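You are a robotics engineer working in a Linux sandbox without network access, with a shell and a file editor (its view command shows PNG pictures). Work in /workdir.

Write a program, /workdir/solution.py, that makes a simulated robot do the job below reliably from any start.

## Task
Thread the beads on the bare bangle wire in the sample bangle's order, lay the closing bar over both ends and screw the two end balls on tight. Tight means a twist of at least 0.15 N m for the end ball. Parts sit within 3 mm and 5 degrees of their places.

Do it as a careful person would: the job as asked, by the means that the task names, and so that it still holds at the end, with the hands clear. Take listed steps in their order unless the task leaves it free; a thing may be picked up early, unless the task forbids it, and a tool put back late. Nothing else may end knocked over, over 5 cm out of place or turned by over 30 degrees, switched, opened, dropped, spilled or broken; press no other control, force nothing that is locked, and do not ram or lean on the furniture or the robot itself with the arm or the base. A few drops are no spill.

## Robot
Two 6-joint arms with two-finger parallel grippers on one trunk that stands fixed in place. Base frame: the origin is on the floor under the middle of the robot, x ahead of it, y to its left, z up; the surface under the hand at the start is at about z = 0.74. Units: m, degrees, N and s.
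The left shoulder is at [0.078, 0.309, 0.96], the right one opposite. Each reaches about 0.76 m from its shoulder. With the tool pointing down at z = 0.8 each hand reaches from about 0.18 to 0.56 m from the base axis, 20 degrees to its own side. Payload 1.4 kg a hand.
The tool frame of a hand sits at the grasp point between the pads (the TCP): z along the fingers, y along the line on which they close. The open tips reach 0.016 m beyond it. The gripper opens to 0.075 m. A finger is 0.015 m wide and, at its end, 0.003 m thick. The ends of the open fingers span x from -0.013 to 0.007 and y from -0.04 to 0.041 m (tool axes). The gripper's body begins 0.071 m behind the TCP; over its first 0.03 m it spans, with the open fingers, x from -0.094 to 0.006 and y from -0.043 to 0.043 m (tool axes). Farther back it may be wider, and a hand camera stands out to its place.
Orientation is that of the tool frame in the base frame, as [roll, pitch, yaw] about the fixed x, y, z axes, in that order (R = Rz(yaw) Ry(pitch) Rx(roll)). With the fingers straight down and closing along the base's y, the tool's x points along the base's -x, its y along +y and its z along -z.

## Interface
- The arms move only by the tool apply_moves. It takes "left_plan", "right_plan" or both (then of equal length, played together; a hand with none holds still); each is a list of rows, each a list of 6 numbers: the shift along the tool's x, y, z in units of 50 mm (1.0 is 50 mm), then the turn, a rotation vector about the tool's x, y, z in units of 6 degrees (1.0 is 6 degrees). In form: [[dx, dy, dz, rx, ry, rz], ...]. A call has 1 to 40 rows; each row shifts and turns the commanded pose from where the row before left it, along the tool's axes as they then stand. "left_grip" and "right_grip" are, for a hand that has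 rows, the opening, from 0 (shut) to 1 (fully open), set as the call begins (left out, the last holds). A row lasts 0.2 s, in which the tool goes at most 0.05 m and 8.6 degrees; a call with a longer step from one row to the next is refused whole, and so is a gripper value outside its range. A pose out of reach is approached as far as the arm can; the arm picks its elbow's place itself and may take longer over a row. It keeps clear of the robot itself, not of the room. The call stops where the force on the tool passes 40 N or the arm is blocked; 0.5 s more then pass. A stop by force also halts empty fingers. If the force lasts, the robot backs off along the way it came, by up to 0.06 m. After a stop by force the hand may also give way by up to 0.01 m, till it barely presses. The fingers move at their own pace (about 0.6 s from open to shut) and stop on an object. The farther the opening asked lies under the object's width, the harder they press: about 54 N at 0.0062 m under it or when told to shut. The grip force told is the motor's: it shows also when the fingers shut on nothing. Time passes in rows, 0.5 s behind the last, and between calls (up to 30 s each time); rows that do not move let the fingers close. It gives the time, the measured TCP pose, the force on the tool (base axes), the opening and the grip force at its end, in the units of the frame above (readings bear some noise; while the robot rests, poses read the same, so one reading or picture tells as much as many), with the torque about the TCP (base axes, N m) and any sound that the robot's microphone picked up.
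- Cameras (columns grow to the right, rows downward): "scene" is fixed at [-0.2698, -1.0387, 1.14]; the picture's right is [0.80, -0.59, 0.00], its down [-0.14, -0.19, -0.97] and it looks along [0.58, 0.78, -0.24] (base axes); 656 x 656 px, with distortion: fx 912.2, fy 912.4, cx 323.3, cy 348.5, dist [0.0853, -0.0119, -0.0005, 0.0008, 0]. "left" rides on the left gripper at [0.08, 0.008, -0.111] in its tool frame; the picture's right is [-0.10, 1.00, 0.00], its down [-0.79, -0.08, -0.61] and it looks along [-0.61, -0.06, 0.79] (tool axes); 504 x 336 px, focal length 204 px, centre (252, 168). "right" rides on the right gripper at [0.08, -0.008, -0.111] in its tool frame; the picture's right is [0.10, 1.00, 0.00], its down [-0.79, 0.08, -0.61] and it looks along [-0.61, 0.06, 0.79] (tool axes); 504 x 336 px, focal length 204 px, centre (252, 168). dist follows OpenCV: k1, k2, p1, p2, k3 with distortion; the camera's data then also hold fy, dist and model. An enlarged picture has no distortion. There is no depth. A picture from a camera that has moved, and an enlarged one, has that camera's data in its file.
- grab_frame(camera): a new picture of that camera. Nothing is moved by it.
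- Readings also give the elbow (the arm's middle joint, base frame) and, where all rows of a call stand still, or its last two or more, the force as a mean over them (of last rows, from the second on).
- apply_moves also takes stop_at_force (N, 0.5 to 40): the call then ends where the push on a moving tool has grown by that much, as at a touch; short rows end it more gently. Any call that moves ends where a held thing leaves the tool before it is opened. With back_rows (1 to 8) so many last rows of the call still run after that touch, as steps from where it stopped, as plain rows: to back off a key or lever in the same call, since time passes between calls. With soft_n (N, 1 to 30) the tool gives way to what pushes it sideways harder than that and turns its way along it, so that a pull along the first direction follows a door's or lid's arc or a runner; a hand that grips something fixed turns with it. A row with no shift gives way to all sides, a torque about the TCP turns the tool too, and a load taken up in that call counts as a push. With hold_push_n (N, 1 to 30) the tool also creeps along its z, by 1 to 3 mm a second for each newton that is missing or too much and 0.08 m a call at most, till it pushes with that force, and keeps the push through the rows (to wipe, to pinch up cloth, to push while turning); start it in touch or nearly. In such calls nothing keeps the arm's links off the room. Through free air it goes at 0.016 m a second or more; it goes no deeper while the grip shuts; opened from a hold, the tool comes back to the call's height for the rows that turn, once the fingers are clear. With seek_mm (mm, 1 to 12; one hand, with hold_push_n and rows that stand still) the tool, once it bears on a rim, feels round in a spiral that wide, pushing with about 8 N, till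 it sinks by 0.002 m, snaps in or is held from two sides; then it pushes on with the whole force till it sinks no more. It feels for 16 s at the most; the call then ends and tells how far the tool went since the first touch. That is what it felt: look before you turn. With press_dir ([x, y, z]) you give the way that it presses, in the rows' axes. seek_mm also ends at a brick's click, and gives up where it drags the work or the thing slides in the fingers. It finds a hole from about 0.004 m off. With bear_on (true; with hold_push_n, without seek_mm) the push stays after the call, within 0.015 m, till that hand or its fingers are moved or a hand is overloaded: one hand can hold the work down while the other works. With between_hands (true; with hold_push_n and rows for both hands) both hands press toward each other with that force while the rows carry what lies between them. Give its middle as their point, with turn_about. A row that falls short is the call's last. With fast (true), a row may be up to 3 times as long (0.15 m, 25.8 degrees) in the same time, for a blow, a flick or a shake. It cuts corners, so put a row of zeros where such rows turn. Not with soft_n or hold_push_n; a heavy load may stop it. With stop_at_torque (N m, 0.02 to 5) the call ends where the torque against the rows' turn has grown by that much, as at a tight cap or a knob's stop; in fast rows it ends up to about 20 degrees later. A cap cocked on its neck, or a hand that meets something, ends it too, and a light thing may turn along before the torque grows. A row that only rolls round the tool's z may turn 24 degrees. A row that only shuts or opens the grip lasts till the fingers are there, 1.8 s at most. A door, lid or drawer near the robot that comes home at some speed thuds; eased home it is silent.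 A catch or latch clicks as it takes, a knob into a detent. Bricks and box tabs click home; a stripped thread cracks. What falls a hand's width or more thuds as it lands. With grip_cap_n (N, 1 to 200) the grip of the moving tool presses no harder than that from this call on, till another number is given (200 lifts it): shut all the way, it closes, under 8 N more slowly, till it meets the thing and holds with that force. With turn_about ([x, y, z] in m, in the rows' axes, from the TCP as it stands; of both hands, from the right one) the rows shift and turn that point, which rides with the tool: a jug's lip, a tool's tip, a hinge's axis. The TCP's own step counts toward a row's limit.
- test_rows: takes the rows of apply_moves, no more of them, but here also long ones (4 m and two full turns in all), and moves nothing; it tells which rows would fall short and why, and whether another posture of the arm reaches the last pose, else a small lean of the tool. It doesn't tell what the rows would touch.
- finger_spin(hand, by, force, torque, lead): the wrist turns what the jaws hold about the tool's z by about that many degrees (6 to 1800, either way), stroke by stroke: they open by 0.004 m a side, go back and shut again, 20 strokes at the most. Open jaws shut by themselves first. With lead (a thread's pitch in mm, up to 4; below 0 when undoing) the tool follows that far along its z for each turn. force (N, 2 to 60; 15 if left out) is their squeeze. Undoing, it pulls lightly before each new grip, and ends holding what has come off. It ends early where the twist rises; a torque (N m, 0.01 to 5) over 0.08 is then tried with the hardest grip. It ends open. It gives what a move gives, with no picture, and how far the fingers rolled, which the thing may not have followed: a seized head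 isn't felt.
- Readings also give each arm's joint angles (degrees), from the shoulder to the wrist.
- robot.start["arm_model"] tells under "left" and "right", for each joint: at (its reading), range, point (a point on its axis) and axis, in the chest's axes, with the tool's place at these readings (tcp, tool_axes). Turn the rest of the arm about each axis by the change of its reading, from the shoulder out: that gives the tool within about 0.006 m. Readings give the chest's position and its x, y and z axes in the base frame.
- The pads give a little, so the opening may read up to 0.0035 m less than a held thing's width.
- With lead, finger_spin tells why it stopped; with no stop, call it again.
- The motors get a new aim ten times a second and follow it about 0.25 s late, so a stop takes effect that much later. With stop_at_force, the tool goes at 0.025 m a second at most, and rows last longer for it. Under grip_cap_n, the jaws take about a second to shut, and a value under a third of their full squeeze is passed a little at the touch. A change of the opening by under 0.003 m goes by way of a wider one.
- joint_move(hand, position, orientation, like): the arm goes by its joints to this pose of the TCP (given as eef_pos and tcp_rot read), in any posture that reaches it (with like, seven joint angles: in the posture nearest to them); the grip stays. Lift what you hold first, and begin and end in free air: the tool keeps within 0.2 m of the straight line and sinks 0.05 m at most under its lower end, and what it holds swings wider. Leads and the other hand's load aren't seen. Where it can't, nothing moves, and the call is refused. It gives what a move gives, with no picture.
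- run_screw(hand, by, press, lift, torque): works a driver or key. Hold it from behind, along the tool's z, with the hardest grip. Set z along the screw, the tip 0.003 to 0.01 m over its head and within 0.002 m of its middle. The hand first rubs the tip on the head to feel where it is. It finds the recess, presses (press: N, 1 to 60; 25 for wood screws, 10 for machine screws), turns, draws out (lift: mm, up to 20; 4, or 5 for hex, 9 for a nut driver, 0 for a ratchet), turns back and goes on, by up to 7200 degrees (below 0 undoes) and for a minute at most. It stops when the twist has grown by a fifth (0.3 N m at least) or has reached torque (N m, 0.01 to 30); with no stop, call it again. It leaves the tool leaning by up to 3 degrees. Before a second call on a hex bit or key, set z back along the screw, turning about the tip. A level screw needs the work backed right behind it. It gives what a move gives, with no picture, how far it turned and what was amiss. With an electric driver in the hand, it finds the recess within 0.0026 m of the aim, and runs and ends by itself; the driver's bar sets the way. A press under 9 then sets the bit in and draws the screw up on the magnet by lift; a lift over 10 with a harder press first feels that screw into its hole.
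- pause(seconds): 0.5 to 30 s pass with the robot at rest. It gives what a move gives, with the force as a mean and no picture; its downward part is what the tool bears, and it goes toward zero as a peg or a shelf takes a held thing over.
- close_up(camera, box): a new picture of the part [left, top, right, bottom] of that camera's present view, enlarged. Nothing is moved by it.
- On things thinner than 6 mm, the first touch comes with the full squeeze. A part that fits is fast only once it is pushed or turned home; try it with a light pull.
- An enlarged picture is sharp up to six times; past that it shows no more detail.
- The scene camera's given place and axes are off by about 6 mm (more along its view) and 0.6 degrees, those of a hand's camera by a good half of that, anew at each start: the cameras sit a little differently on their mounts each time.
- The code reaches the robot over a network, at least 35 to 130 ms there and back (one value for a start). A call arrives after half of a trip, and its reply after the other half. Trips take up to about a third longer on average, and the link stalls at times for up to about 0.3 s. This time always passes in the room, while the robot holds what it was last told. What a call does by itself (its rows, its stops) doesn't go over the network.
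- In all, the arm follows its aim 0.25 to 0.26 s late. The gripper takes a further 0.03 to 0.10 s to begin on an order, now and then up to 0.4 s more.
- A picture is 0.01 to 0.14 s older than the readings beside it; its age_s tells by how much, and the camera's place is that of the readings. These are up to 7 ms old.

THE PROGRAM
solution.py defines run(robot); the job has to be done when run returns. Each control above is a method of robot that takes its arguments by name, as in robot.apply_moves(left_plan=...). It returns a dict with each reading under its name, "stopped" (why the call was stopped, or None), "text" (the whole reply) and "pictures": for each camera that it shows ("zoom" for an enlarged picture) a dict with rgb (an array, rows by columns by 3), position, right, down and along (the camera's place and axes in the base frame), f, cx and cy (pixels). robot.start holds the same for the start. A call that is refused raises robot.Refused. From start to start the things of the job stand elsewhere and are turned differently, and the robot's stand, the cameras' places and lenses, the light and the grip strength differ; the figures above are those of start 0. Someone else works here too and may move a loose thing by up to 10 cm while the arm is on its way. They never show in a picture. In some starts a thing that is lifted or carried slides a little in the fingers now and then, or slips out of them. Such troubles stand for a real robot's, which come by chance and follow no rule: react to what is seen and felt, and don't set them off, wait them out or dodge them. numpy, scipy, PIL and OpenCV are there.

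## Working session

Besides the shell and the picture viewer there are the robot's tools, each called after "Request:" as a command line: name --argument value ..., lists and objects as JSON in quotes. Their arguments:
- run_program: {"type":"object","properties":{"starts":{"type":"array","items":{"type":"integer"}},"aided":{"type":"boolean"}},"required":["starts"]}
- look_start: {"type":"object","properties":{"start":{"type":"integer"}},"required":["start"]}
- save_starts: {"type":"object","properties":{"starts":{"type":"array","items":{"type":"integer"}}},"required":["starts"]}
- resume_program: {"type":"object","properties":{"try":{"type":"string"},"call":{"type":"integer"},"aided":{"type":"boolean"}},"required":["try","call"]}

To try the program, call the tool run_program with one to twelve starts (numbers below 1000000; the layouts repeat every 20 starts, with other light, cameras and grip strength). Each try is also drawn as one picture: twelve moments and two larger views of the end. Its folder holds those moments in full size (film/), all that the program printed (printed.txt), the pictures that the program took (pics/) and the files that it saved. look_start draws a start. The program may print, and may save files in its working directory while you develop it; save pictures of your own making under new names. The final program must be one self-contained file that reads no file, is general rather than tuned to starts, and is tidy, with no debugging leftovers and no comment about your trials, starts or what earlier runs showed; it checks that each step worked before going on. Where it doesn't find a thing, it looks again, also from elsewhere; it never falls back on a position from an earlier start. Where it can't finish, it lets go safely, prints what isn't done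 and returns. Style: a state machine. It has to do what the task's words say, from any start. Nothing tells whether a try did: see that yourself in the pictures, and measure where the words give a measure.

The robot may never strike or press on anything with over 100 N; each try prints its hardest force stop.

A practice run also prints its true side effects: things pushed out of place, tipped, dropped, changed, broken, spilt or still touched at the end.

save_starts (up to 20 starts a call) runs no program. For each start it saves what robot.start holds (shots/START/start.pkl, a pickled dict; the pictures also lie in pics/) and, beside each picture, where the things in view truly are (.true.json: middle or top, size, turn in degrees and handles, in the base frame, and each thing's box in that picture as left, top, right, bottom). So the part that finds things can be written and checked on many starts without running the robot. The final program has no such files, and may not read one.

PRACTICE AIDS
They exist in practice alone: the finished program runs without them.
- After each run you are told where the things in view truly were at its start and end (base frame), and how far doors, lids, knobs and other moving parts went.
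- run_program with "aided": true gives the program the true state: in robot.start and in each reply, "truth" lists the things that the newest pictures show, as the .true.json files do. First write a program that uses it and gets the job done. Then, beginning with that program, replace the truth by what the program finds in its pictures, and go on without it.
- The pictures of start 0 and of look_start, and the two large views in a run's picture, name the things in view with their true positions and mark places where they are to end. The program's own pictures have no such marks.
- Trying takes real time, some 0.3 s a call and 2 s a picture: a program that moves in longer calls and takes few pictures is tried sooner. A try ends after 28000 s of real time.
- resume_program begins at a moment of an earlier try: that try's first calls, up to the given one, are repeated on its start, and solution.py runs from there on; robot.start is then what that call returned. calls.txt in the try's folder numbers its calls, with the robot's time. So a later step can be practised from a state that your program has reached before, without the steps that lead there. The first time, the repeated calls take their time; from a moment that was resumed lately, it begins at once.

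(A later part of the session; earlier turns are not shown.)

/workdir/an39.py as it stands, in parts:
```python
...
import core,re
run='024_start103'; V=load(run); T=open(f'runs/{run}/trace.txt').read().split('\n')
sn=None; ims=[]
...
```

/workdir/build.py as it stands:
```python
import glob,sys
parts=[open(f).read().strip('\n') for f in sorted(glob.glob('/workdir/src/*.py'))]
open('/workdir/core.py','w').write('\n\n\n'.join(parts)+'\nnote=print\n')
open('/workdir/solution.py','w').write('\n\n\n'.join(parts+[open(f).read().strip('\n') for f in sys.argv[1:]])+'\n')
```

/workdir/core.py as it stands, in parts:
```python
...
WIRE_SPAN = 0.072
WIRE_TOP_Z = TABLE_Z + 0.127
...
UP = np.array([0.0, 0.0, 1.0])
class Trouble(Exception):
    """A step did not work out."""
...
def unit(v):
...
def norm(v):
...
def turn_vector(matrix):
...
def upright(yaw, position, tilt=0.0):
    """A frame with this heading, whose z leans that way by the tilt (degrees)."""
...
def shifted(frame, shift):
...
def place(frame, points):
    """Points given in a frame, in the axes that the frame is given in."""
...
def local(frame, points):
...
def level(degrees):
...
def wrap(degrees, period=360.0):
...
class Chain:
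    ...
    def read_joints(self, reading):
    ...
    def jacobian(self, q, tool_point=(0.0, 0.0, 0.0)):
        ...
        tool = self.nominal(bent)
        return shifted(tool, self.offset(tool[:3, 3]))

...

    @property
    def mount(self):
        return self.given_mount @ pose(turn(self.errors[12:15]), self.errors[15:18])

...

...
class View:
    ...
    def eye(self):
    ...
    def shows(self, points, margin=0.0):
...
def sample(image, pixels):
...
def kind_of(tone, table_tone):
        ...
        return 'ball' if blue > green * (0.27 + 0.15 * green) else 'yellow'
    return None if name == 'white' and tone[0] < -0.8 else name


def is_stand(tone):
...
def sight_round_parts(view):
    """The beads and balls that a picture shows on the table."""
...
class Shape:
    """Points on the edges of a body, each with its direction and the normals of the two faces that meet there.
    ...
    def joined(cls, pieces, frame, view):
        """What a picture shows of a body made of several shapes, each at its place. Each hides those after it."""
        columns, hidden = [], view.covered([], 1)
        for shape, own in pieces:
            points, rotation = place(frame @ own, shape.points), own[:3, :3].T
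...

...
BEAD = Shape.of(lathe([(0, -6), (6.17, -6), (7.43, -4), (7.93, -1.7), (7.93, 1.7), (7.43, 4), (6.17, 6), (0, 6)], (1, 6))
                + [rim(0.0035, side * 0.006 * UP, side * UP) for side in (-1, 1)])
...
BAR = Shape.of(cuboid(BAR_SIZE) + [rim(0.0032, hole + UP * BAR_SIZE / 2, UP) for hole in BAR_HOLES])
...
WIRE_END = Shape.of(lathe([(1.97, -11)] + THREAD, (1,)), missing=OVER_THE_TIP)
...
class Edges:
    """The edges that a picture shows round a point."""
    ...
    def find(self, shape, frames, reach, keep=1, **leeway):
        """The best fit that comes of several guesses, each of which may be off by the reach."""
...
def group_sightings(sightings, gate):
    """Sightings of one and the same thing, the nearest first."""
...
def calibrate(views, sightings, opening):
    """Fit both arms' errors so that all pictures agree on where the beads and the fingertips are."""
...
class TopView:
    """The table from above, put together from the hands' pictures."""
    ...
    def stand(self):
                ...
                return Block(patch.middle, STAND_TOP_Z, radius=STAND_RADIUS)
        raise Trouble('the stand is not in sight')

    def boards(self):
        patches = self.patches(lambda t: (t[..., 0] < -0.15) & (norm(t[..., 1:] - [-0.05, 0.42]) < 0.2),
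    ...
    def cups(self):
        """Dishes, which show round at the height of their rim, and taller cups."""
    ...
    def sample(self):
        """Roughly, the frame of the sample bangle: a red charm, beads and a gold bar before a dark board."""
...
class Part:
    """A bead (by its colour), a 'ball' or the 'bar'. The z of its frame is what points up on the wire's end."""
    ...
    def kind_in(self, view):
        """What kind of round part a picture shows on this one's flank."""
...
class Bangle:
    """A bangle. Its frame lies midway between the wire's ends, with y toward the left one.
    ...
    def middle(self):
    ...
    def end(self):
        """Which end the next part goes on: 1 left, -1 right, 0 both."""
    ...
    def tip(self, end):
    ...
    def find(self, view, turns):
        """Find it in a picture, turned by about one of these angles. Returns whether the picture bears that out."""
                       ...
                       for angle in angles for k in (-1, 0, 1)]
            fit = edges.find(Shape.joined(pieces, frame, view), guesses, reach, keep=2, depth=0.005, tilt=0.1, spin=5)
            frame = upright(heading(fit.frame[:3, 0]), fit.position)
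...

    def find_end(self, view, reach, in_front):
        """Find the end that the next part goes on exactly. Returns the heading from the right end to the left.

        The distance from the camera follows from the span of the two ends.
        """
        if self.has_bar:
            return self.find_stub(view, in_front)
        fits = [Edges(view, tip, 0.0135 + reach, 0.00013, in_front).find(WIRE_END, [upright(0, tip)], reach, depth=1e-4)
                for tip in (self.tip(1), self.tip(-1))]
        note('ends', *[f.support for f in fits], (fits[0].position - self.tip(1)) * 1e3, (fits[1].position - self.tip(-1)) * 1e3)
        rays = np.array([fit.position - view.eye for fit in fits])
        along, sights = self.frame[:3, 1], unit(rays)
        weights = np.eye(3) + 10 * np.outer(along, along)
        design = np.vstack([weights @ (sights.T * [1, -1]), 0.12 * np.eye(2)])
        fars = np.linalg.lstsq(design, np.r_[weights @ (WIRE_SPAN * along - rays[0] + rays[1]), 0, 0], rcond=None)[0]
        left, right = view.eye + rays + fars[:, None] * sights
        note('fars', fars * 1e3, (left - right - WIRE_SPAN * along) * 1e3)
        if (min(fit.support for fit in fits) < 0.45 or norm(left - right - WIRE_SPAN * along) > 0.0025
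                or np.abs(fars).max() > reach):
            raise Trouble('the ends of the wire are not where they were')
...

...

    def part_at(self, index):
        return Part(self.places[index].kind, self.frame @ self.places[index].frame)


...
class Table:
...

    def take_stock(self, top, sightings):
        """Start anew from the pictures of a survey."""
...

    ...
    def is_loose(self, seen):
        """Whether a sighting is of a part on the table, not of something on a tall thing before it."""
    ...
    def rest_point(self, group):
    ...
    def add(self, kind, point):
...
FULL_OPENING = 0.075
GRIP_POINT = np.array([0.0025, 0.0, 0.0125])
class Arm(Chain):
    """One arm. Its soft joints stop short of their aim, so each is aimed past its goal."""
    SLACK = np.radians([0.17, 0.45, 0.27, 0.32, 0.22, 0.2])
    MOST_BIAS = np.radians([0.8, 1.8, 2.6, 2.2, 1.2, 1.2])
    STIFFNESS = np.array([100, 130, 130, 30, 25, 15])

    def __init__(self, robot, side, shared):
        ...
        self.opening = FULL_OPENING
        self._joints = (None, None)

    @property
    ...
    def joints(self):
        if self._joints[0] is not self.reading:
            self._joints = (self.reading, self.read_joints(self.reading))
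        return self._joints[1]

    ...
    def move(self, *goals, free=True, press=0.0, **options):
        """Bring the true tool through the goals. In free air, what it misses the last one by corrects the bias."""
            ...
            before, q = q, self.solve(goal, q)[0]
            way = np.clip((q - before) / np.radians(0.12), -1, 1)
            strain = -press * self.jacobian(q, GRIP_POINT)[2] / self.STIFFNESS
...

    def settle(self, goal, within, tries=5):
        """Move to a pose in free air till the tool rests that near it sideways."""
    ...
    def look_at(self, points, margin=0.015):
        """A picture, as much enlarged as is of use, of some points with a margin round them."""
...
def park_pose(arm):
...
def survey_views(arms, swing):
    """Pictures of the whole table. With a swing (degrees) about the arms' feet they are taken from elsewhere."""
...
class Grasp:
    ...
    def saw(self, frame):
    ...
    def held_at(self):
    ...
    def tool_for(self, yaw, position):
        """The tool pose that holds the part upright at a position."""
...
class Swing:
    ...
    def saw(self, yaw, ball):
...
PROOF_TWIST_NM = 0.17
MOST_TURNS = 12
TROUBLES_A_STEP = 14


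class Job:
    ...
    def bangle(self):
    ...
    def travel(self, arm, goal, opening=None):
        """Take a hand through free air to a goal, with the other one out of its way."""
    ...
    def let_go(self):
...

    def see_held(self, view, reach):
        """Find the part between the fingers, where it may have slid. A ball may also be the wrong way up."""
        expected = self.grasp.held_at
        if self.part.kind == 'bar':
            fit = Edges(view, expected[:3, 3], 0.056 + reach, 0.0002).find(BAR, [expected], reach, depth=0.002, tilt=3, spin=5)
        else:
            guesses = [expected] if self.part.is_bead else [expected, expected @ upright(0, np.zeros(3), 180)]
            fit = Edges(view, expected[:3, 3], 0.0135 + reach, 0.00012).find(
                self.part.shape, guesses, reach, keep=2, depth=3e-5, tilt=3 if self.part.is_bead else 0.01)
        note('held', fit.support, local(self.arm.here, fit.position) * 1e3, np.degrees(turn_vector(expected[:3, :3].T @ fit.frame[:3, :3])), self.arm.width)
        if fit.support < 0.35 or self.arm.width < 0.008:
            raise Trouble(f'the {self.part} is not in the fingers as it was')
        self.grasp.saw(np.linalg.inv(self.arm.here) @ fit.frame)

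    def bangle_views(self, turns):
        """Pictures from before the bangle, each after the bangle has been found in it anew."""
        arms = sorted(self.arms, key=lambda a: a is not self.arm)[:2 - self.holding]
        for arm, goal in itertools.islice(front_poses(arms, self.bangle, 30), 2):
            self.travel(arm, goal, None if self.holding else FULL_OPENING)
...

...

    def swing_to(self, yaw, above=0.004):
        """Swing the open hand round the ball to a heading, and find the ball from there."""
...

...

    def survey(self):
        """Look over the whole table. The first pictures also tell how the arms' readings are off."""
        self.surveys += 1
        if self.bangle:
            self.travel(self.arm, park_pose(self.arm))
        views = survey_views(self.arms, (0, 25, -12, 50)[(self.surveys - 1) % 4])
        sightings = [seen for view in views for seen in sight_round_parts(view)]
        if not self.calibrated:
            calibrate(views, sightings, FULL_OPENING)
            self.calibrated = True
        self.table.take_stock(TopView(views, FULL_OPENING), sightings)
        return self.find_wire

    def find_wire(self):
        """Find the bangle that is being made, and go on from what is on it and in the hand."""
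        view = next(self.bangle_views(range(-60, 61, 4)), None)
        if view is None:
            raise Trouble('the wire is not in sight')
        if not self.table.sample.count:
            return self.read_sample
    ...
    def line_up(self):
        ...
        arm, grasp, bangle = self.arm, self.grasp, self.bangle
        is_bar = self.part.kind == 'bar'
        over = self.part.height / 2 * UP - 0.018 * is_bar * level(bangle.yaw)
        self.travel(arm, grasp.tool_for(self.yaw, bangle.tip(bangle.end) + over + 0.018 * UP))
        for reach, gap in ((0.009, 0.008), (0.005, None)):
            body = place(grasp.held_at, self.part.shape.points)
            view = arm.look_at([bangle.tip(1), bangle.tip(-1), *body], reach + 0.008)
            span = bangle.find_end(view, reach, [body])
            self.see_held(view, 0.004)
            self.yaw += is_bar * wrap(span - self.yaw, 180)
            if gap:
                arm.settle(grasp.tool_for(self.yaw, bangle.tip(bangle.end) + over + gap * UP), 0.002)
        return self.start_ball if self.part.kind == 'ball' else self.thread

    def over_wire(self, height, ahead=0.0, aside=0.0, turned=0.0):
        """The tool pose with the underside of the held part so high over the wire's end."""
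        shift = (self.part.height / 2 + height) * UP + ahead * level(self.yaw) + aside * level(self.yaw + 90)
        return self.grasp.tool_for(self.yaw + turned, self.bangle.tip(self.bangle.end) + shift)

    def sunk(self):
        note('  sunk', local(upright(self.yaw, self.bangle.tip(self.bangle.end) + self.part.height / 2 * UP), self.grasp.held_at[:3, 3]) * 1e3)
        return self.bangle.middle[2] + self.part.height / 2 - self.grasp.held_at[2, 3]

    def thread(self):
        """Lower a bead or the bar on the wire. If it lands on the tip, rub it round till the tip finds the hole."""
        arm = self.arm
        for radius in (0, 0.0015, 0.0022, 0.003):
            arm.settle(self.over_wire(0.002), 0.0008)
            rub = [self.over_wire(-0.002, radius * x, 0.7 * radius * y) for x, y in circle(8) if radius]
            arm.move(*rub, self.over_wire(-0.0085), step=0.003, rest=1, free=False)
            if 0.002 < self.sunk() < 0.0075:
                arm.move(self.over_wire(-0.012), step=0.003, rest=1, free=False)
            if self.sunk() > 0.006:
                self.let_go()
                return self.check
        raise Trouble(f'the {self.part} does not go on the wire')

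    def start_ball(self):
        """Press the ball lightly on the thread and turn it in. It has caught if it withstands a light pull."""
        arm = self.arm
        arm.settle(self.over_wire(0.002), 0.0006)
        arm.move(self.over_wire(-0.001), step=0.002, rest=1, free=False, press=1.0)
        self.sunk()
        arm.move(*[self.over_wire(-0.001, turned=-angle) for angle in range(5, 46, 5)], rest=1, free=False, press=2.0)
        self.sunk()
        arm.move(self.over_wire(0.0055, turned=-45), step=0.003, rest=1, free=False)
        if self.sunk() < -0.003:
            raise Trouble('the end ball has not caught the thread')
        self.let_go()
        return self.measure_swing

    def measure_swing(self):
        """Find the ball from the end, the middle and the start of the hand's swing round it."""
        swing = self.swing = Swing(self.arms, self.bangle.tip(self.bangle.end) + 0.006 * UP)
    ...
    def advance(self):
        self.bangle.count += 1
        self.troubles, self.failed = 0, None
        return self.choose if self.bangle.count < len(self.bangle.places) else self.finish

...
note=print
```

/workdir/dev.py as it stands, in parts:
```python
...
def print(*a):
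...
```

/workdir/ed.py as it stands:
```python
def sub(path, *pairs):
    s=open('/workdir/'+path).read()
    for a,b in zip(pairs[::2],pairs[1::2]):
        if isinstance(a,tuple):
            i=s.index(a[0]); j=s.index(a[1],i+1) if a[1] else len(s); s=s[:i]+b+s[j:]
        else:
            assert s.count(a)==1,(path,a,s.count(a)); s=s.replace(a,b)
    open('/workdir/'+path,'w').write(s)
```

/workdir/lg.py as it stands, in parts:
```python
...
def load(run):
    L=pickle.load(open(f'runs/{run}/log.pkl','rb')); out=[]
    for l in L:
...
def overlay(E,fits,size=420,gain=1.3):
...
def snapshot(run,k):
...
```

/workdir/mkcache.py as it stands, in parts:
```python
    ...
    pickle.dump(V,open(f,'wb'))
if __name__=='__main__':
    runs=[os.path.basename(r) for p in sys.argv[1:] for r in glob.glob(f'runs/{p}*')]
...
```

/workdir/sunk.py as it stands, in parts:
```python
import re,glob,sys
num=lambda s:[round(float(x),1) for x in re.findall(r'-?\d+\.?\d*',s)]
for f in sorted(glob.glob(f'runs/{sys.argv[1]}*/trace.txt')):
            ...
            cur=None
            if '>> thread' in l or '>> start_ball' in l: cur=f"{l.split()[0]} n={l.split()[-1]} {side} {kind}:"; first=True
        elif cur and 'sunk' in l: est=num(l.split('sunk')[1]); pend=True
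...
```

View /workdir/tmp/a.jpg

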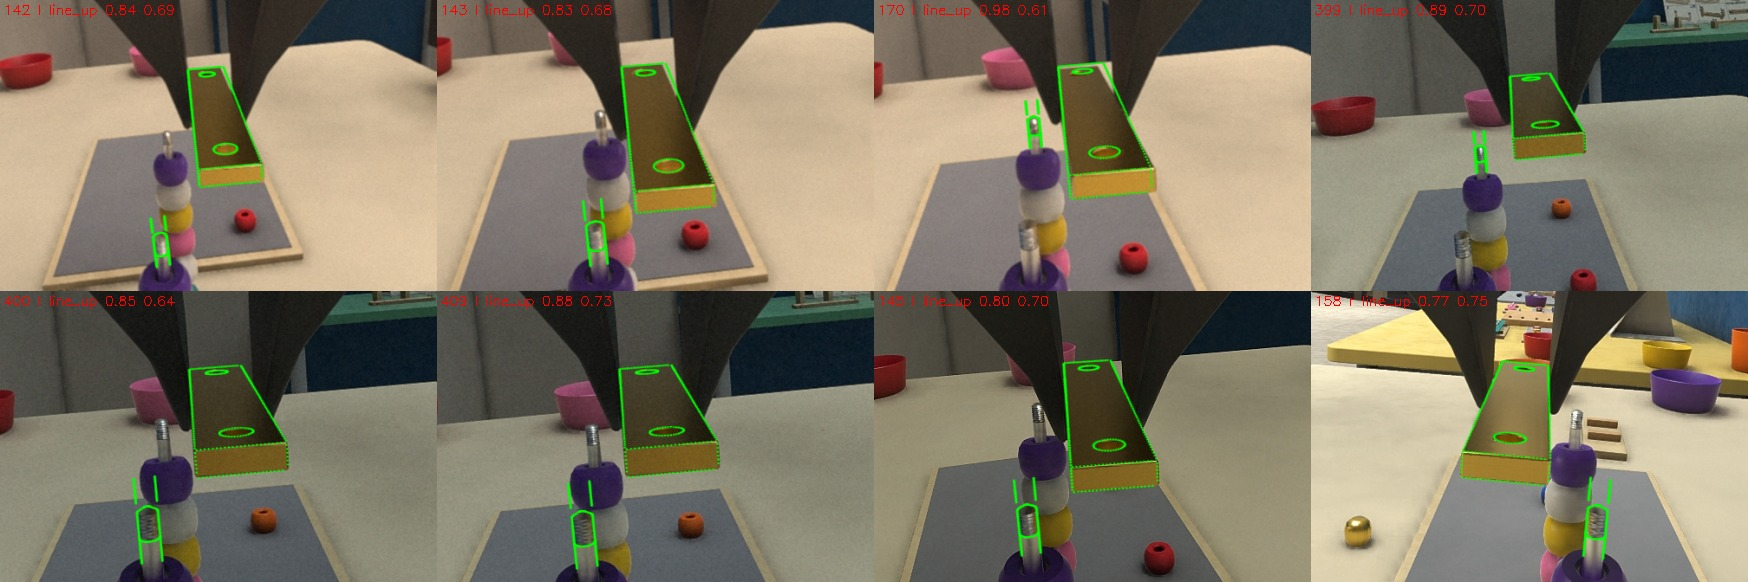

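```bash
cd /workdir && python3 - <<'E'
from ed import sub
sub('src/35_shape.py',"Each hides those after it.","Each hides those before it.","for shape, own in pieces:","for shape, own in reversed(pieces):")
E
python3 build.py; cat > an43.py <<'E'
from lg import *
import core,re
core.note=lambda *a:None
num=lambda s:np.array([float(x) for x in re.findall(r'-?\d+\.?\d*',s)])
def cases(prefix,want):
    for f in sorted(glob.glob(f'runs/{prefix}*/trace.txt')):
        run=f.split('/')[1]; V=load(run); L=open(f).read().split('\n')
        for k,l in enumerate(L):
            if ('>> thread' in l or '>> start_ball' in l) and want(int(l.split()[-1])):
                i=int(l[1:l.index(']')]); job=snapshot(run,int(l.split()[6]))
                E=[num(L[j+2].split('true')[1])[:3]-num(L[j+1].split('sunk')[1]) for j in range(k,min(k+40,len(L)-2)) if 'above' in L[j] and not any('>>' in x for x in L[k+1:j])]
                yield run,i,V[i],job,np.mean(E,0)
if __name__=='__main__':
  for run,i,v,job,err in cases('026',lambda n:n==12):
    b=job.bangle; old=b.middle.copy()
    pieces = [(p.shape, p.frame) for p in b.places[:12]]+[(WIRE_END, upright(0, ball.position * [1, 1, 0])) for ball in b.places[-2:]]
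    edges = Edges(v, b.middle-0.02*UP, 0.05, 0.00015); frame=b.frame; sight=unit(b.middle-v.eye)
    for step,reach in ((0.003,0.003),(0.001,0.001)):
        fit = edges.find(Shape.joined(pieces, frame, v), [shifted(frame,k*step*sight) for k in range(-3,4)], reach, keep=2, depth=0.01, tilt=2, spin=2); frame=fit.frame
    d=local(upright(job.yaw,old),fit.position)*1e3
    print(run,i,'err',err,'moved',d,'left',err+d,round(fit.support,2),'tilt',np.degrees(local(upright(job.yaw,np.zeros(3)),fit.axis))[:2])
E
python3 an43.py
```

```text
026_start100 143 err [-5.07  1.20  3.27] moved [ 1.55  0.13 -0.99] left [-3.51  1.33  2.29] 0.6 tilt [-0.59  0.34]
026_start100 146 err [-4.60 -0.19  3.12] moved [ 2.12  0.16 -1.12] left [-2.47 -0.03  2.00] 0.62 tilt [-0.34  0.31]
026_start100 157 err [-5.46 -0.06  1.86] moved [ 2.82  0.23 -1.30] left [-2.64  0.17  0.55] 0.67 tilt [-0.45  0.50]
026_start100 164 err [-5.16 -0.24  2.30] moved [ 3.06  0.21 -1.35] left [-2.10 -0.03  0.95] 0.68 tilt [-0.53  0.41]
026_start100 167 err [-5.26 -0.68  2.12] moved [ 3.76  0.28 -1.69] left [-1.50 -0.40  0.43] 0.65 tilt [-0.46  0.39]
026_start100 170 err [-7.77  1.67  2.03] moved [ 2.41  0.19 -1.08] left [-5.37  1.87  0.95] 0.66 tilt [-0.47  0.45]
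026_start100 173 err [-5.44 -0.92  1.75] moved [ 4.68  0.37 -2.47] left [-0.76 -0.55 -0.72] 0.61 tilt [-0.55  0.49]
026_start107 400 err [-8.19  1.54  1.77] moved [ 0.30  0.06  0.05] left [-7.89  1.60  1.82] 0.63 tilt [-0.41  0.28]
026_start107 403 err [-7.67 -1.15  2.30] moved [ 2.25  0.16 -0.65] left [-5.42 -0.99  1.65] 0.6 tilt [-0.32  0.28]
026_start107 406 err [-6.86 -1.34  2.61] moved [ 2.36  0.20 -0.68] left [-4.50 -1.14  1.93] 0.62 tilt [-0.34  0.30]
026_start107 409 err [-7.64  0.60  1.73] moved [ 1.15  0.12 -0.31] left [-6.50  0.72  1.43] 0.65 tilt [-0.29  0.37]
026_start107 416 err [-6.23 -0.23  2.73] moved [ 3.20  0.28 -1.12] left [-3.03  0.04  1.61] 0.62 tilt [-0.41  0.34]
026_start107 419 err [-6.05 -0.24  2.05] moved [ 1.92  0.18 -0.59] left [-4.13 -0.07  1.47] 0.63 tilt [-0.40  0.29]
026_start107 422 err [-6.90  0.31  2.29] moved [ 2.15  0.19 -0.71] left [-4.75  0.50  1.58] 0.6 tilt [-0.36  0.29]
026_start107 425 err [-6.58 -0.95  2.20] moved [ 3.27  0.29 -1.14] left [-3.30 -0.66  1.06] 0.62 tilt [-0.42  0.40]
026_start111 145 err [-4.21  0.40  2.33] moved [ 0.13  0.04  0.06] left [-4.07  0.44  2.39] 0.66 tilt [-0.55  0.49]
026_start117 158 err [-4.77 -1.47  1.65] moved [-0.22  0.01 -0.14] left [-4.99 -1.46  1.51] 0.59 tilt [-0.32 -0.14]
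026_start117 161 err [-2.77  0.00  1.53] moved [ 0.22 -0.02 -0.07] left [-2.55 -0.02  1.46] 0.6 tilt [ 0.09 -0.11]
```

```bash
cd /workdir && cat > an44.py <<'E'
from an43 import *
ims=[]
for run,i,v,job,err in cases('026',lambda n:n==12):
    if i not in (143,170,400,409,145,158): continue
    fr=v.tool@job.grasp.frame; sight=unit(fr[:3,3]-v.eye); E=Edges(v,fr[:3,3],0.06,0.0002); o=[]
    for k in (-6,-3,0,3):
        f=E.find(BAR,[shifted(fr,k*1e-3*sight)],0.002,depth=0.02,tilt=3,spin=5); f=E.fit(BAR,f.frame,depth=.02,tilt=3,spin=5); o.append((round((f.position-fr[:3,3])@sight*1e3,1),round(f.support,2)))
    b=job.bangle; r=[]
    for idx in (11,10,9,8,7,6):
        p=b.part_at(idx)
        if v.shows(p.position,20):
            g=Edges(v,p.position,0.016,0.0001).find(BEAD,[p.frame],0.002,depth=.03,tilt=2); r.append((idx,round((g.position-p.position)@unit(p.position-v.eye)*1e3,1),round(g.support,2)))
    print(run,i,err,'bar',*[f'{a}/{b}' for a,b in o],'tilt',np.degrees(local(upright(job.yaw,np.zeros(3)),f.axis))[:2],'beads',*[f'{a}:{b}/{c}' for a,b,c in r], local(upright(job.yaw,b.middle),v.eye)*1e3)
    if i in(143,400): 
        E=Edges(v,b.middle,0.05,0.0001); ims.append(overlay(E,[(BAR,f.frame)]+[(WIRE_END,upright(0,b.tip(e))) for e in(1,-1)]+[(BEAD,b.part_at(k).frame) for k in (10,11)],860))
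cv2.imwrite('tmp/a.jpg',np.hstack(ims))
E
python3 an44.py
```

```text
026_start100 143 [-5.07  1.20  3.27] bar -0.1/0.68 -0.0/0.68 -0.0/0.67 -0.0/0.68 tilt [ 0.05 -0.21] beads 11:6.8/0.55 9:2.1/0.45 7:3.1/0.43 [-142.97   -8.94   65.89]
026_start100 170 [-7.77  1.67  2.03] bar -0.6/0.61 -0.5/0.61 -0.4/0.61 -0.2/0.61 tilt [-0.48  0.15] beads 11:6.7/0.61 9:5.0/0.46 7:3.7/0.32 [-146.13   -8.63   58.15]
026_start107 400 [-8.19  1.54  1.77] bar 0.0/0.65 0.1/0.65 0.1/0.65 0.1/0.65 tilt [ 0.16 -0.02] beads 11:2.6/0.69 9:2.7/0.42 7:0.6/0.23 [-155.35  -11.03   43.91]
026_start107 409 [-7.64  0.60  1.73] bar -0.0/0.73 -0.1/0.72 -0.0/0.73 -0.0/0.72 tilt [-0.09 -0.26] beads 11:3.0/0.64 9:2.1/0.36 7:-10.5/0.31 [-157.70   -9.03   44.94]
026_start111 145 [-4.21  0.40  2.33] bar 0.0/0.7 0.0/0.7 0.0/0.7 0.0/0.7 tilt [-0.02 -0.55] beads 11:2.2/0.64 9:1.3/0.48 7:3.4/0.3 [-140.14   -9.78   50.46]
026_start117 158 [-4.77 -1.47  1.65] bar 0.5/0.61 -0.0/0.75 -0.0/0.75 -0.0/0.75 tilt [ 0.11 -0.59] beads 10:2.0/0.67 8:0.8/0.47 6:0.1/0.26 [-140.25   13.95   47.63]
```

View /workdir/tmp/a.jpg

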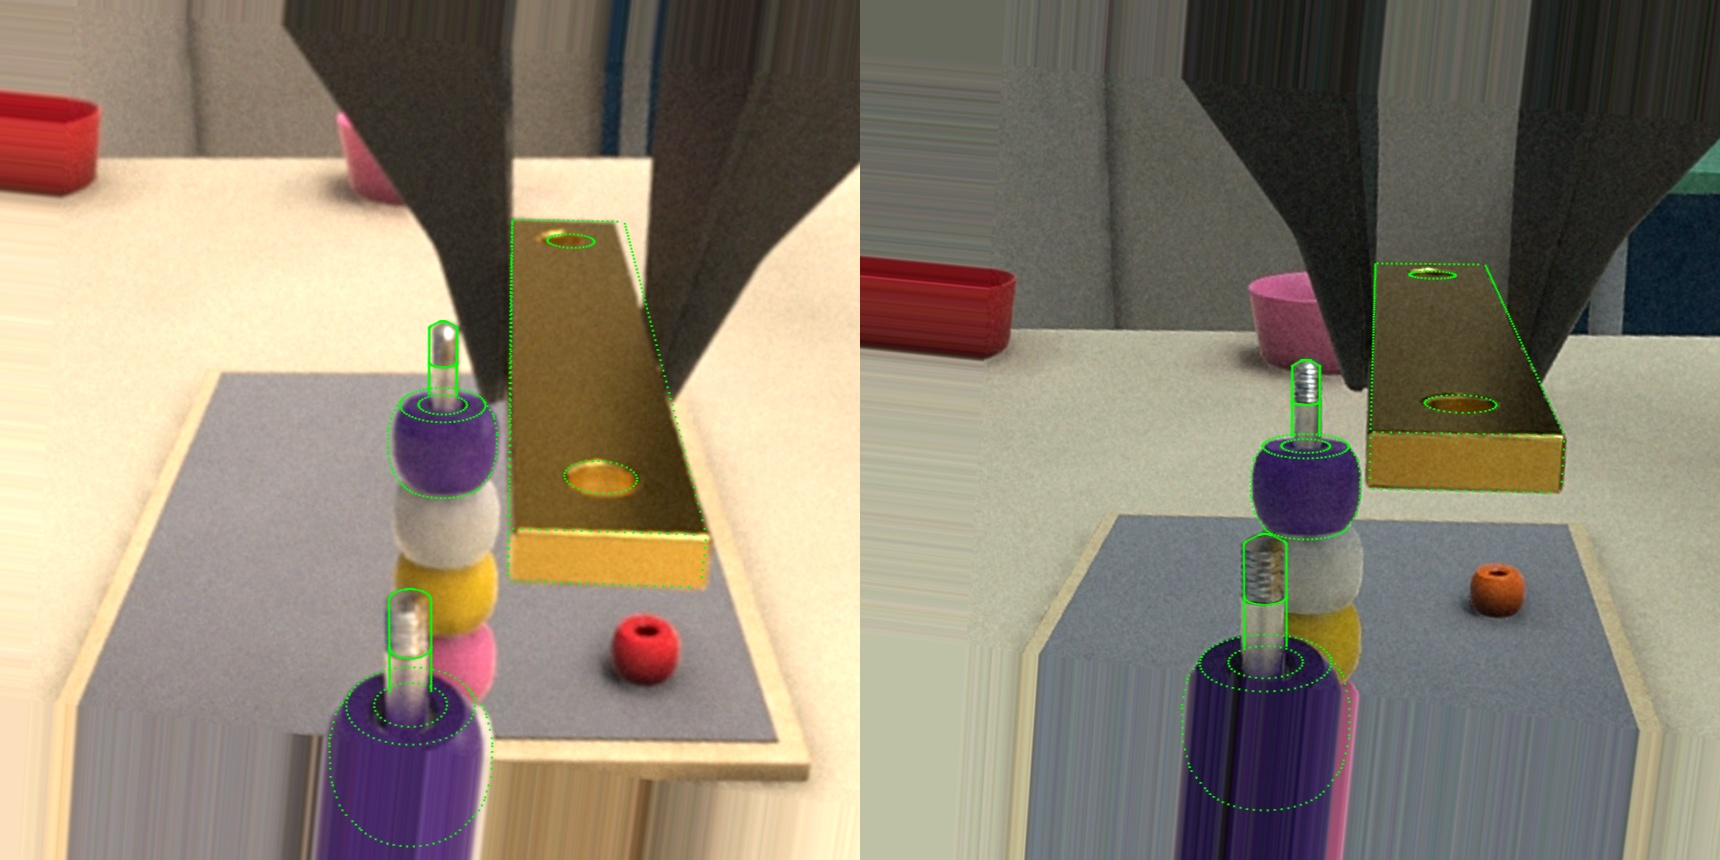

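```bash
cd /workdir && cat > an45.py <<'E'
from lg import *
import re
num=lambda s:np.array([float(x) for x in re.findall(r'-?\d+\.?\d*',s)])
def data(run):
    L=pickle.load(open(f'runs/{run}/log.pkl','rb')); M=pickle.load(open(f'runs/{run}/moves.pkl','rb')); job=snapshot(run,5); T=open(f'runs/{run}/trace.txt').read().split('\n')
    obs=[]; prev=-9
    for l in T:
        if '>>' in l: prev=-9
        if '] ends ' in l or ']   fit ' in l:
            i=int(l[1:l.index(']')]); v=num(l.split(']',1)[1]); d=(v[2:5]+v[5:8])/2 if 'ends' in l else v[1:4]
            if i==prev+1 and v[0]>.5: obs.append((i,d))
            prev=i
    for arm in job.arms:
        Q=np.array([m[5] for m in M if m[0]==arm.side]); rows=[]
        for i,d in obs:
            if L[i]['side']!=arm.side: continue
            k=[int(norm(Q-L[j]['joints']).argmin()) for j in (i-1,i)]
            if not 0<k[1]-k[0]<7: continue
            fr=L[i]['frame']; J=arm.jacobian(L[i]['joints'],GRIP_POINT)[:3]; s=unit(place(L[i]['tool'],GRIP_POINT)-fr[:3,3]); r=unit(np.cross(s,UP))
            rows.append((k,r@J,r@d))
        yield arm,Q,rows
def play(q,b):
    t=q[0]; o=[]
    for x in q: t=min(max(t,x-b),x+b); o.append(t-x)
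    return np.array(o)
if __name__=='__main__':
  for run in sorted(r[5:] for r in glob.glob('runs/026*')):
    for arm,Q,rows in data(run):
        y=np.array([r[2] for r in rows]); K=np.array([r[0] for r in rows]); J=np.array([r[1] for r in rows]); res={}
        for b1,b5 in itertools.product(np.arange(0,.31,.02),np.arange(0,.31,.05)):
            pred=sum(J[:,j]*np.diff(play(Q[:,j],np.radians(b))[K])[:,0] for j,b in((0,b1),(4,b5)))*1e3; res[round(b1,2),round(b5,2)]=np.std(y+pred)
        best=min(res,key=res.get); print(run,arm.side,len(y),'raw',round(y.std(),2),'best',*best,round(res[best],2))
E
python3 an45.py; grep -h -A1 "sunk" runs/026_start107/trace.txt | grep "^\[40[036]\]" | awk '{printf "%s%s ", substr($2,1,1), $(NF-($2=="true"))}' | cut -c1-900
```

```text
026_start100 left 23 raw 0.59 best 0.06 0.0 0.4
026_start100 right 28 raw 0.95 best 0.12 0.0 0.47
026_start107 left 24 raw 0.82 best 0.16 0.0 0.43
026_start107 right 27 raw 0.75 best 0.12 0.05 0.42
026_start111 left 28 raw 0.68 best 0.14 0.05 0.53
026_start111 right 15 raw 0.89 best 0.08 0.0 0.7
026_start117 left 23 raw 1.11 best 0.12 0.15 0.54
026_start117 right 25 raw 0.74 best 0.16 0.05 0.42
s2.72] t4.50] s-1.10] t0.50] s-1.10] t0.50] s2.63] t4.50] s-1.84] t0.50] s-1.84] t0.50] s3.87] t5.50] s-1.78] t0.50] s-1.78] t0.50] s2.70] t4.50] s-1.25] t0.50] s-1.25] t0.50] s2.93] t5.50] s-2.98] t0.50] s-2.68] t0.50] s-0.30] t1.50] s-2.42] t0.50] s-2.54] t0.50] s1.90] t4.50] s-2.54] t0.50] s-2.51] t0.50] s1.27] t3.50] s-2.26] t0.50] s-2.84] t0.50] s2.79] t4.50] s-2.49] t0.50] s-2.52] t0.50] s1.64] t4.50] s-2.59] t0.50] s-2.89] t0.50] s1.51] t4.50] s-1.84] t0.50] s-1.84] t0.50] s2.63] t5.50] s-2.49] t0.50] s-2.47] t0.50] 
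```

```bash
cd /workdir && grep "^\[4[5-9]\]" runs/026_start100/trace.txt | grep -v ">>" | cut -c1-120; grep "^\[7[23]\]" runs/026_start100/trace.txt | grep held;  grep "^\[\(3[89]\|4[0-5]\)\]" runs/026_start111/trace.txt | grep -v ">>"| cut -c1-120; grep "^\[44\]" runs/026_start117/trace.txt | head -3; python3 show.py 026_start100 "[46,47,48,73]" 026_start111 "[41,42,44]" 026_start117 "[44]" 4
```

```text
[45] wire 0.734 [494.32 -48.14 867.75] 0.211
[45] check teal bead 0.794 [-0.45  0.16 -0.31] teal
[46] inspect white bead 0.884 [398.64 -26.59 748.04] [ 0.00  0.00  1.00]
[46] pick right [  41.87  140.00    0.00] [  3.10   0.00  12.10] 0.032
[47]   fit 0.078 [ 2.95 -8.25 -6.98] [27.69 -9.14 38.87] [ 0.17  0.43  0.00]
[47] ## pick: the white bead is not where it was
[48] inspect white bead 0 [398.64 -26.59 748.04] [ 0.00  0.00  1.00]
[49] ## inspect: the white bead is not where it was
[72] held 0.679 [  1.03   0.22  12.21] [ 0.18  0.12 -0.00] 0.015
[73] held 0.292 [ 1.38 -0.72 12.35] [-0.31  4.30 -0.01] 0.015
[38] inspect teal bead 0.859 [ 657.84   63.77  742.89] [-0.00 -0.00  1.00]
[38] pick left [-30.88 140.00   0.00] [  3.10   0.00  12.10] 0.032
[39]   fit 0.861 [-2.88  2.17 -0.29] [ 27.89   0.03  34.40] [-0.32  0.72 -0.00]
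[40]   fit 0.883 [-1.00 -1.81 -0.08] [11.62 -1.15 21.23] [-0.30  0.67 -0.00]
[41]   fit 0.833 [-1.06 -0.27  0.27] [ 2.79 -0.57 11.35] [-0.38  0.22 -0.00]
[42] held 0.252 [ 4.89 -0.31 11.92] [-0.14 -3.06 -0.04] 0.015
[42] ## lift: the teal bead is not in the fingers as it was
[43] held 0.227 [ 5.47 -0.23 12.27] [-0.09 -2.00 -0.01] 0.015
[43] ## lift: the teal bead is not in the fingers as it was
[44] held 0.268 [ 4.97 -0.17 11.98] [ 0.73 -4.37 -0.06] 0.015
[44] ## lift: the teal bead is not in the fingers as it was
[45] held 0.268 [ 4.98 -0.31 11.97] [-2.26 -4.25 -0.00] 0.015
[45] ## lift: the teal bead is not in the fingers as it was
[45] set [-0.77 -0.19 -2.16]
[44] ends 0.93 0.446 [-0.15  0.79  0.13] [-0.12  0.63 -0.45]
[44] fars [-0.16 -0.51] [ 0.25 -0.00  0.39]
[44] ## line_up: the ends of the wire are not where they were
```

View /workdir/tmp/a.jpg

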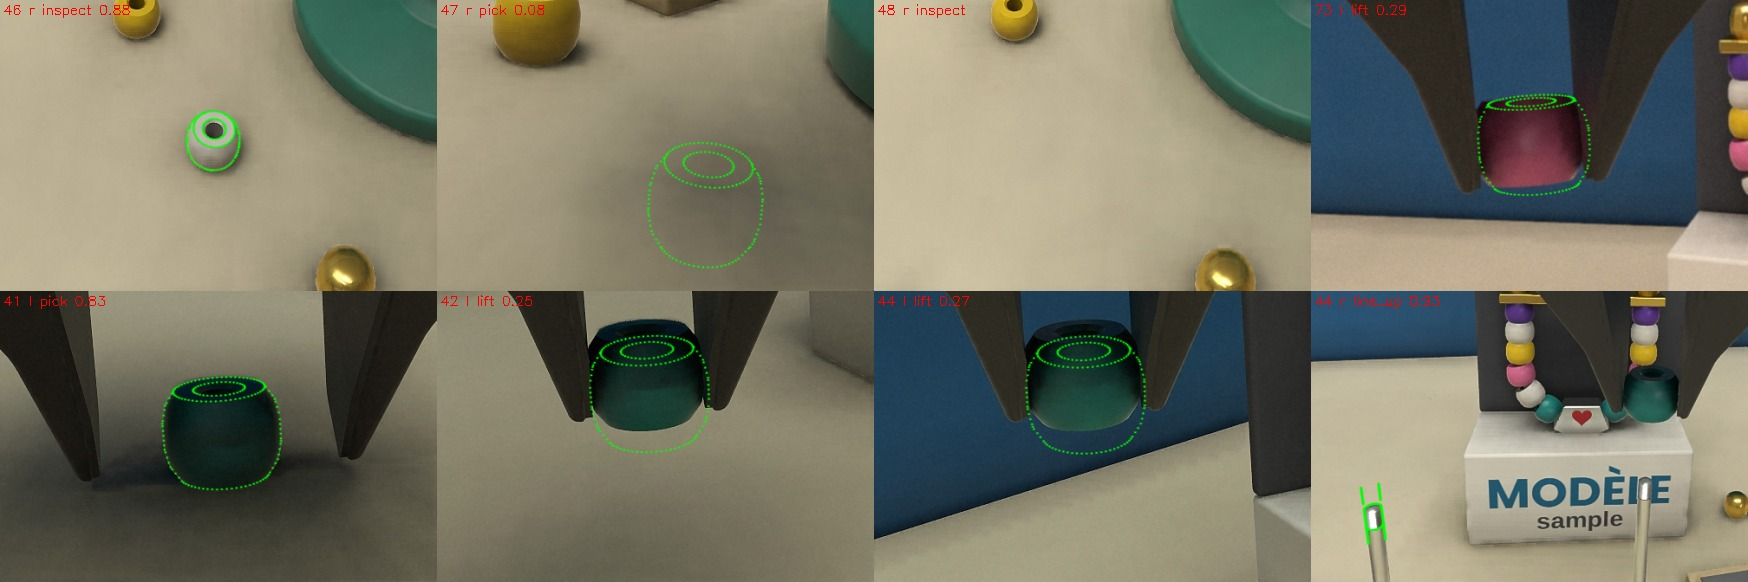

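```bash
cd /workdir && python3 - <<'E'
from ed import sub
sub('src/50_arm.py',
"    SLACK = np.radians([0.17, 0.45, 0.27, 0.32, 0.22, 0.2])\n","    SLACK = np.radians([0.29, 0.45, 0.27, 0.32, 0.22, 0.2])\n    LEAST_STEP = np.radians([0.06, 0.12, 0.12, 0.12, 0.12, 0.12])\n    PLAY = np.radians(0.12)\n",
"        self._joints = (None, None)\n","        self._joints = (robot.start, self.read_joints(robot.start))\n",
("        if self._joints[0] is not self.reading:","        return self._joints[1]"),
'''        """The joint angles. The first joint has some play, within which the arm stays where it was."""
        if self._joints[0] is not self.reading:
            q = self.read_joints(self.reading)
            q[0] = np.clip(self._joints[1][0], q[0] - self.PLAY, q[0] + self.PLAY)
            self._joints = (self.reading, q)
''',
"(q - before) / np.radians(0.12)","(q - before) / self.LEAST_STEP")
sub('src/47_parts.py',
"reach, keep=2, depth=0.005, tilt=0.1, spin=5)","reach, keep=2, depth=0.005, tilt=1, spin=5)",
('    def find_end','    def part_at'),
'''    def find_end(self, view, reach, in_front):
        """Find the bare end that the next bead goes on. Its distance from the camera follows from the span of both."""
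        fits = [Edges(view, tip, 0.0135 + reach, 0.00013, in_front).find(WIRE_END, [upright(0, tip)], reach, depth=1e-4)
                for tip in (self.tip(1), self.tip(-1))]
        note('ends', *[f.support for f in fits], (fits[0].position - self.tip(1)) * 1e3, (fits[1].position - self.tip(-1)) * 1e3)
        rays = np.array([fit.position - view.eye for fit in fits])
        along, sights = self.frame[:3, 1], unit(rays)
        weights = np.eye(3) + 10 * np.outer(along, along)
        design = np.vstack([weights @ (sights.T * [1, -1]), 0.12 * np.eye(2)])
        fars = np.linalg.lstsq(design, np.r_[weights @ (WIRE_SPAN * along - rays[0] + rays[1]), 0, 0], rcond=None)[0]
        left, right = view.eye + rays + fars[:, None] * sights
        note('fars', fars * 1e3, (left - right - WIRE_SPAN * along) * 1e3)
        found = (fits[0].support * fits[1].support > 0.22 and norm(left - right - WIRE_SPAN * along) < 0.0025
                 and np.abs(fars).max() < reach)
        if found:
            self.frame = shifted(self.frame, (left if self.end > 0 else right) - self.tip(self.end))
        return found

''')
sub('src/45_layout.py',"        raise Trouble('the stand is not in sight')\n","        return None\n")
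sub('src/48_table.py',
('    def take_stock','    @property\n    def fixtures'),
'''    def find_fixtures(self, top):
        """Find the things that stay on the table."""
        stand = top.stand()
        if not stand:
            raise Trouble('the stand is not in sight')
        if not (self.sample and self.sample.count):
            self.sample = Bangle(top.sample())
        self.stand, self.boards, self.cups = stand, self.boards or top.boards(), self.cups or top.cups()
        self.bangle = self.bangle or Bangle(np.eye(4))
        self.bangle.frame[:3, 3] = [*stand.middle[:2], WIRE_TOP_Z]

    def find_parts(self, top, sightings):
        bar = None if self.bangle.has_bar else top.bar()
        if bar is not None:
            self.parts = [part for part in self.parts if part.kind != 'bar'] + [Part('bar', bar)]
        groups = group_sightings([seen for seen in sightings if self.is_loose(seen)], 0.008)
        for group in sorted(groups, key=len, reverse=True):
            if len(group) > 1 or group[0].roundness > 0.7:
                self.add(group[0].kind, self.rest_point(group))

''')
sub('src/45_layout.py',"        return None\n\n    def boards","        raise Trouble('the stand is not in sight')\n\n    def boards")
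sub('src/48_table.py',"""        stand = top.stand()
        if not stand:
            raise Trouble('the stand is not in sight')
""","        stand = top.stand()\n")
sub('src/80_job.py',
('    def see_held','    def bangle_views'),
'''    def see_held(self, view, reach):
        """Find the part between the fingers, where it may have slid or tipped. A ball may also be the wrong way up."""
        expected, shape = self.grasp.held_at, self.part.shape
        if self.part.kind == 'bar':
            size, pixel, tips, leeway = 0.056, 0.0002, (0, -4, 4, -8, 8), dict(depth=0.002, tilt=3, spin=5)
        elif self.part.is_bead:
            size, pixel, tips, leeway = 0.0135, 0.00012, range(-36, 37, 9), dict(depth=3e-5, tilt=3)
        else:
            size, pixel, tips, leeway = 0.0135, 0.00012, (0, -12, 12, -24, 24, 180), dict(depth=3e-5)
        edges = Edges(view, expected[:3, 3], size + reach, pixel)
        fits = {tip: edges.find(shape, [expected @ upright(0, np.zeros(3), tip)], reach, **leeway) for tip in tips}
        fit = fits[max(tips, key=lambda tip: fits[tip].support + 0.1 * (tip == 0))]
        note('held', fit.support, local(self.arm.here, fit.position) * 1e3, np.degrees(turn_vector(expected[:3, :3].T @ fit.frame[:3, :3])), self.arm.width)
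        if fit.support < 0.35 or self.arm.width < 0.008:
            raise Trouble(f'the {self.part} is not in the fingers as it was')
        self.grasp.saw(np.linalg.inv(self.arm.here) @ fit.frame)

''',
('    def survey(self)','    def find_wire'),
'''    def survey(self):
        """Look over the whole table, each time from elsewhere. The first pictures also tell how the arms' readings are off."""
        swing = SURVEY_SWINGS[self.surveys % len(SURVEY_SWINGS)]
        self.surveys += 1
        if self.bangle:
            self.travel(self.arm, park_pose(self.arm))
        views = survey_views(self.arms, swing)
        sightings = [seen for view in views for seen in sight_round_parts(view)]
        if not self.calibrated:
            calibrate(views, sightings, FULL_OPENING)
            self.calibrated = True
        top = TopView(views, FULL_OPENING)
        if not (swing and self.bangle):
            self.table.find_fixtures(top)
            self.table.parts = []
        self.table.find_parts(top, sightings)
        return self.find_wire

''',
('        is_bar = self.part.kind','    def over_wire'),
'''        is_bar = self.part.kind == 'bar'
        over = self.part.height / 2 * UP - 0.018 * is_bar * level(bangle.yaw)
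        self.travel(arm, grasp.tool_for(self.yaw, bangle.tip(bangle.end) + over + 0.018 * UP))
        for reach, gap in ((0.009, 0.008), (0.005, None)):
            body = place(grasp.held_at, self.part.shape.points)
            if self.part.is_bead:
                view = arm.look_at([bangle.tip(1), bangle.tip(-1), *body], reach + 0.008)
                found = bangle.find_end(view, reach, [body])
            else:
                view = arm.look_at([bangle.tip(1) - 0.04 * UP, bangle.tip(-1) - 0.04 * UP, *body], reach + 0.008)
                found = bangle.find(view, range(-4, 5, 4))
            if not found:
                raise Trouble('the wire is not where it was')
            self.see_held(view, 0.004)
            self.yaw += is_bar * wrap(bangle.yaw + 90 - self.yaw, 180)
            if gap:
                arm.settle(grasp.tool_for(self.yaw, bangle.tip(bangle.end) + over + gap * UP), 0.002)
        return self.start_ball if self.part.kind == 'ball' else self.thread

''',
('    def over_wire','    def measure_swing'),
'''    def thread(self):
        """Lower a bead or the bar on the wire. If it lands on the tip, slide it along the line of sight till it sinks."""
        arm = self.arm
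        for first, last in ((-0.0013, 0.003), (-0.0035, 0.0)) if self.part.is_bead else ((0.001, 0.009), (-0.005, 0.002)):
            arm.settle(self.over_wire(0.002, first), 0.0008)
            for ahead in np.arange(first, last, 0.0015):
                arm.move(self.over_wire(-0.008, ahead), step=0.003, rest=1, free=False)
                if 0.003 < self.sunk() < 0.0075:
                    arm.move(self.over_wire(-0.012, ahead), step=0.003, rest=1, free=False)
                if self.sunk() > 0.0065:
                    self.let_go()
                    return self.check
            arm.move(self.over_wire(0.003, last), step=0.004, free=False)
        raise Trouble(f'the {self.part} does not go on the wire')

    def start_ball(self):
        """Press the ball lightly on the thread and turn it in. It has caught if it withstands a light pull."""
        arm, ahead = self.arm, (-0.0005, -0.002, 0.001)[self.troubles % 3]
        arm.settle(self.over_wire(0.002, ahead), 0.0006)
        arm.move(self.over_wire(-0.0015, ahead), step=0.002, rest=1, free=False, press=1.0)
        self.sunk()
        arm.move(*[self.over_wire(-0.0015, ahead, -angle) for angle in range(5, 46, 5)], rest=1, free=False, press=2.0)
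        self.sunk()
        arm.move(self.over_wire(0.0055, ahead, -45), step=0.003, rest=1, free=False)
        if self.sunk() < -0.003:
            raise Trouble('the end ball has not caught the thread')
        self.let_go()
        return self.measure_swing

''',
"    def swing_to(self",
'''    def over_wire(self, height, ahead, turned=0.0):
        """The tool pose with the underside of the held part so high over the wire's end."""
        shift = (self.part.height / 2 + height) * UP + ahead * level(self.yaw)
        return self.grasp.tool_for(self.yaw + turned, self.bangle.tip(self.bangle.end) + shift)

    def sunk(self):
        """How far the held part has gone down over the wire's end."""
        note('  sunk', local(upright(self.yaw, self.bangle.tip(self.bangle.end) + self.part.height / 2 * UP), self.grasp.held_at[:3, 3]) * 1e3)
        return self.bangle.middle[2] + self.part.height / 2 - self.grasp.held_at[2, 3]

    def swing_to(self''',
"        self.troubles, self.failed = 0, None\n","        self.troubles, self.surveys, self.failed = 0, 0, None\n",
"MOST_TURNS = 12\n","MOST_TURNS = 12\nSURVEY_SWINGS = (0, 25, -12, 50)\n")
E
python3 build.py dev.py exp.py; cat > an46.py <<'E'
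from an43 import *
import core
for run in sorted(r[5:] for r in glob.glob('runs/026*')):
    V=load(run); T=open(f'runs/{run}/trace.txt').read().split('\n'); out=[]; lastsn=None; big=[]
    for l in T:
        if '>>' in l: sn=int(l.split()[6])
        if '] held ' in l and sn!=lastsn:
            lastsn=sn; i=int(l[1:l.index(']')]); job=snapshot(run,sn); r=[]
            class A: here=V[i].tool; width=.015
            job.arm=job.grasp.arm=A; core.note=lambda *a:r.append(a)
            try: job.see_held(V[i],.005)
            except Trouble: pass
            out.append(r[0][1])
            if abs(r[0][3][1])>5 or r[0][1]<.45: big.append(f'{i}:{job.part.kind} {float(l.split()[2]):.2f}->{r[0][1]:.2f}/{r[0][3][1]:.0f}')
    print(run,len(out),np.percentile(out,[0,10,50]),*big)
core.note=print
for run,i in (('026_start107',29),('026_start100',29),('026_start111',29),('026_start117',29)):
    job=snapshot(run,2); b=Bangle(job.table.sample.frame); b.count=15; v=load(run)[i]; b.find(v,range(-15,16,5)); print([b.part_at(i).kind_in(v) for i in range(12)])
E
python3 an46.py
```

```text
026_start100 45 [ 0.58  0.59  0.70] 73:pink 0.29->0.75/12 74:pink 0.69->0.69/11
026_start107 46 [ 0.57  0.63  0.73] 374:white 0.74->0.74/7
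026_start111 31 [ 0.28  0.66  0.76] 42:teal 0.25->0.29/-4 43:teal 0.23->0.28/-1 44:teal 0.27->0.70/22 45:teal 0.27->0.29/-4
026_start117 39 [ 0.57  0.64  0.74]
wire 0.5318471337579618 [ 687.23 -217.60  890.14] 1.4301453705812006
['teal', 'teal', 'white', 'white', 'pink', 'pink', 'yellow', 'yellow', 'white', 'white', 'purple', 'purple']
wire 0.5046999276934201 [790.56 -64.75 892.38] -9.709114560246924
['teal', 'teal', 'white', 'white', 'pink', 'pink', 'yellow', 'yellow', 'white', 'white', 'purple', 'purple']
wire 0.5014836795252225 [ 724.97 -129.69  890.84] -17.449094507911035
['teal', 'teal', 'white', 'white', 'pink', 'pink', 'yellow', 'yellow', 'white', 'white', 'purple', 'purple']
wire 0.5398028809704322 [706.54 -97.78 892.48] -8.890493934573064
['teal', 'teal', 'white', 'white', 'pink', 'pink', 'yellow', 'yellow', 'white', 'white', 'purple', 'purple']
```

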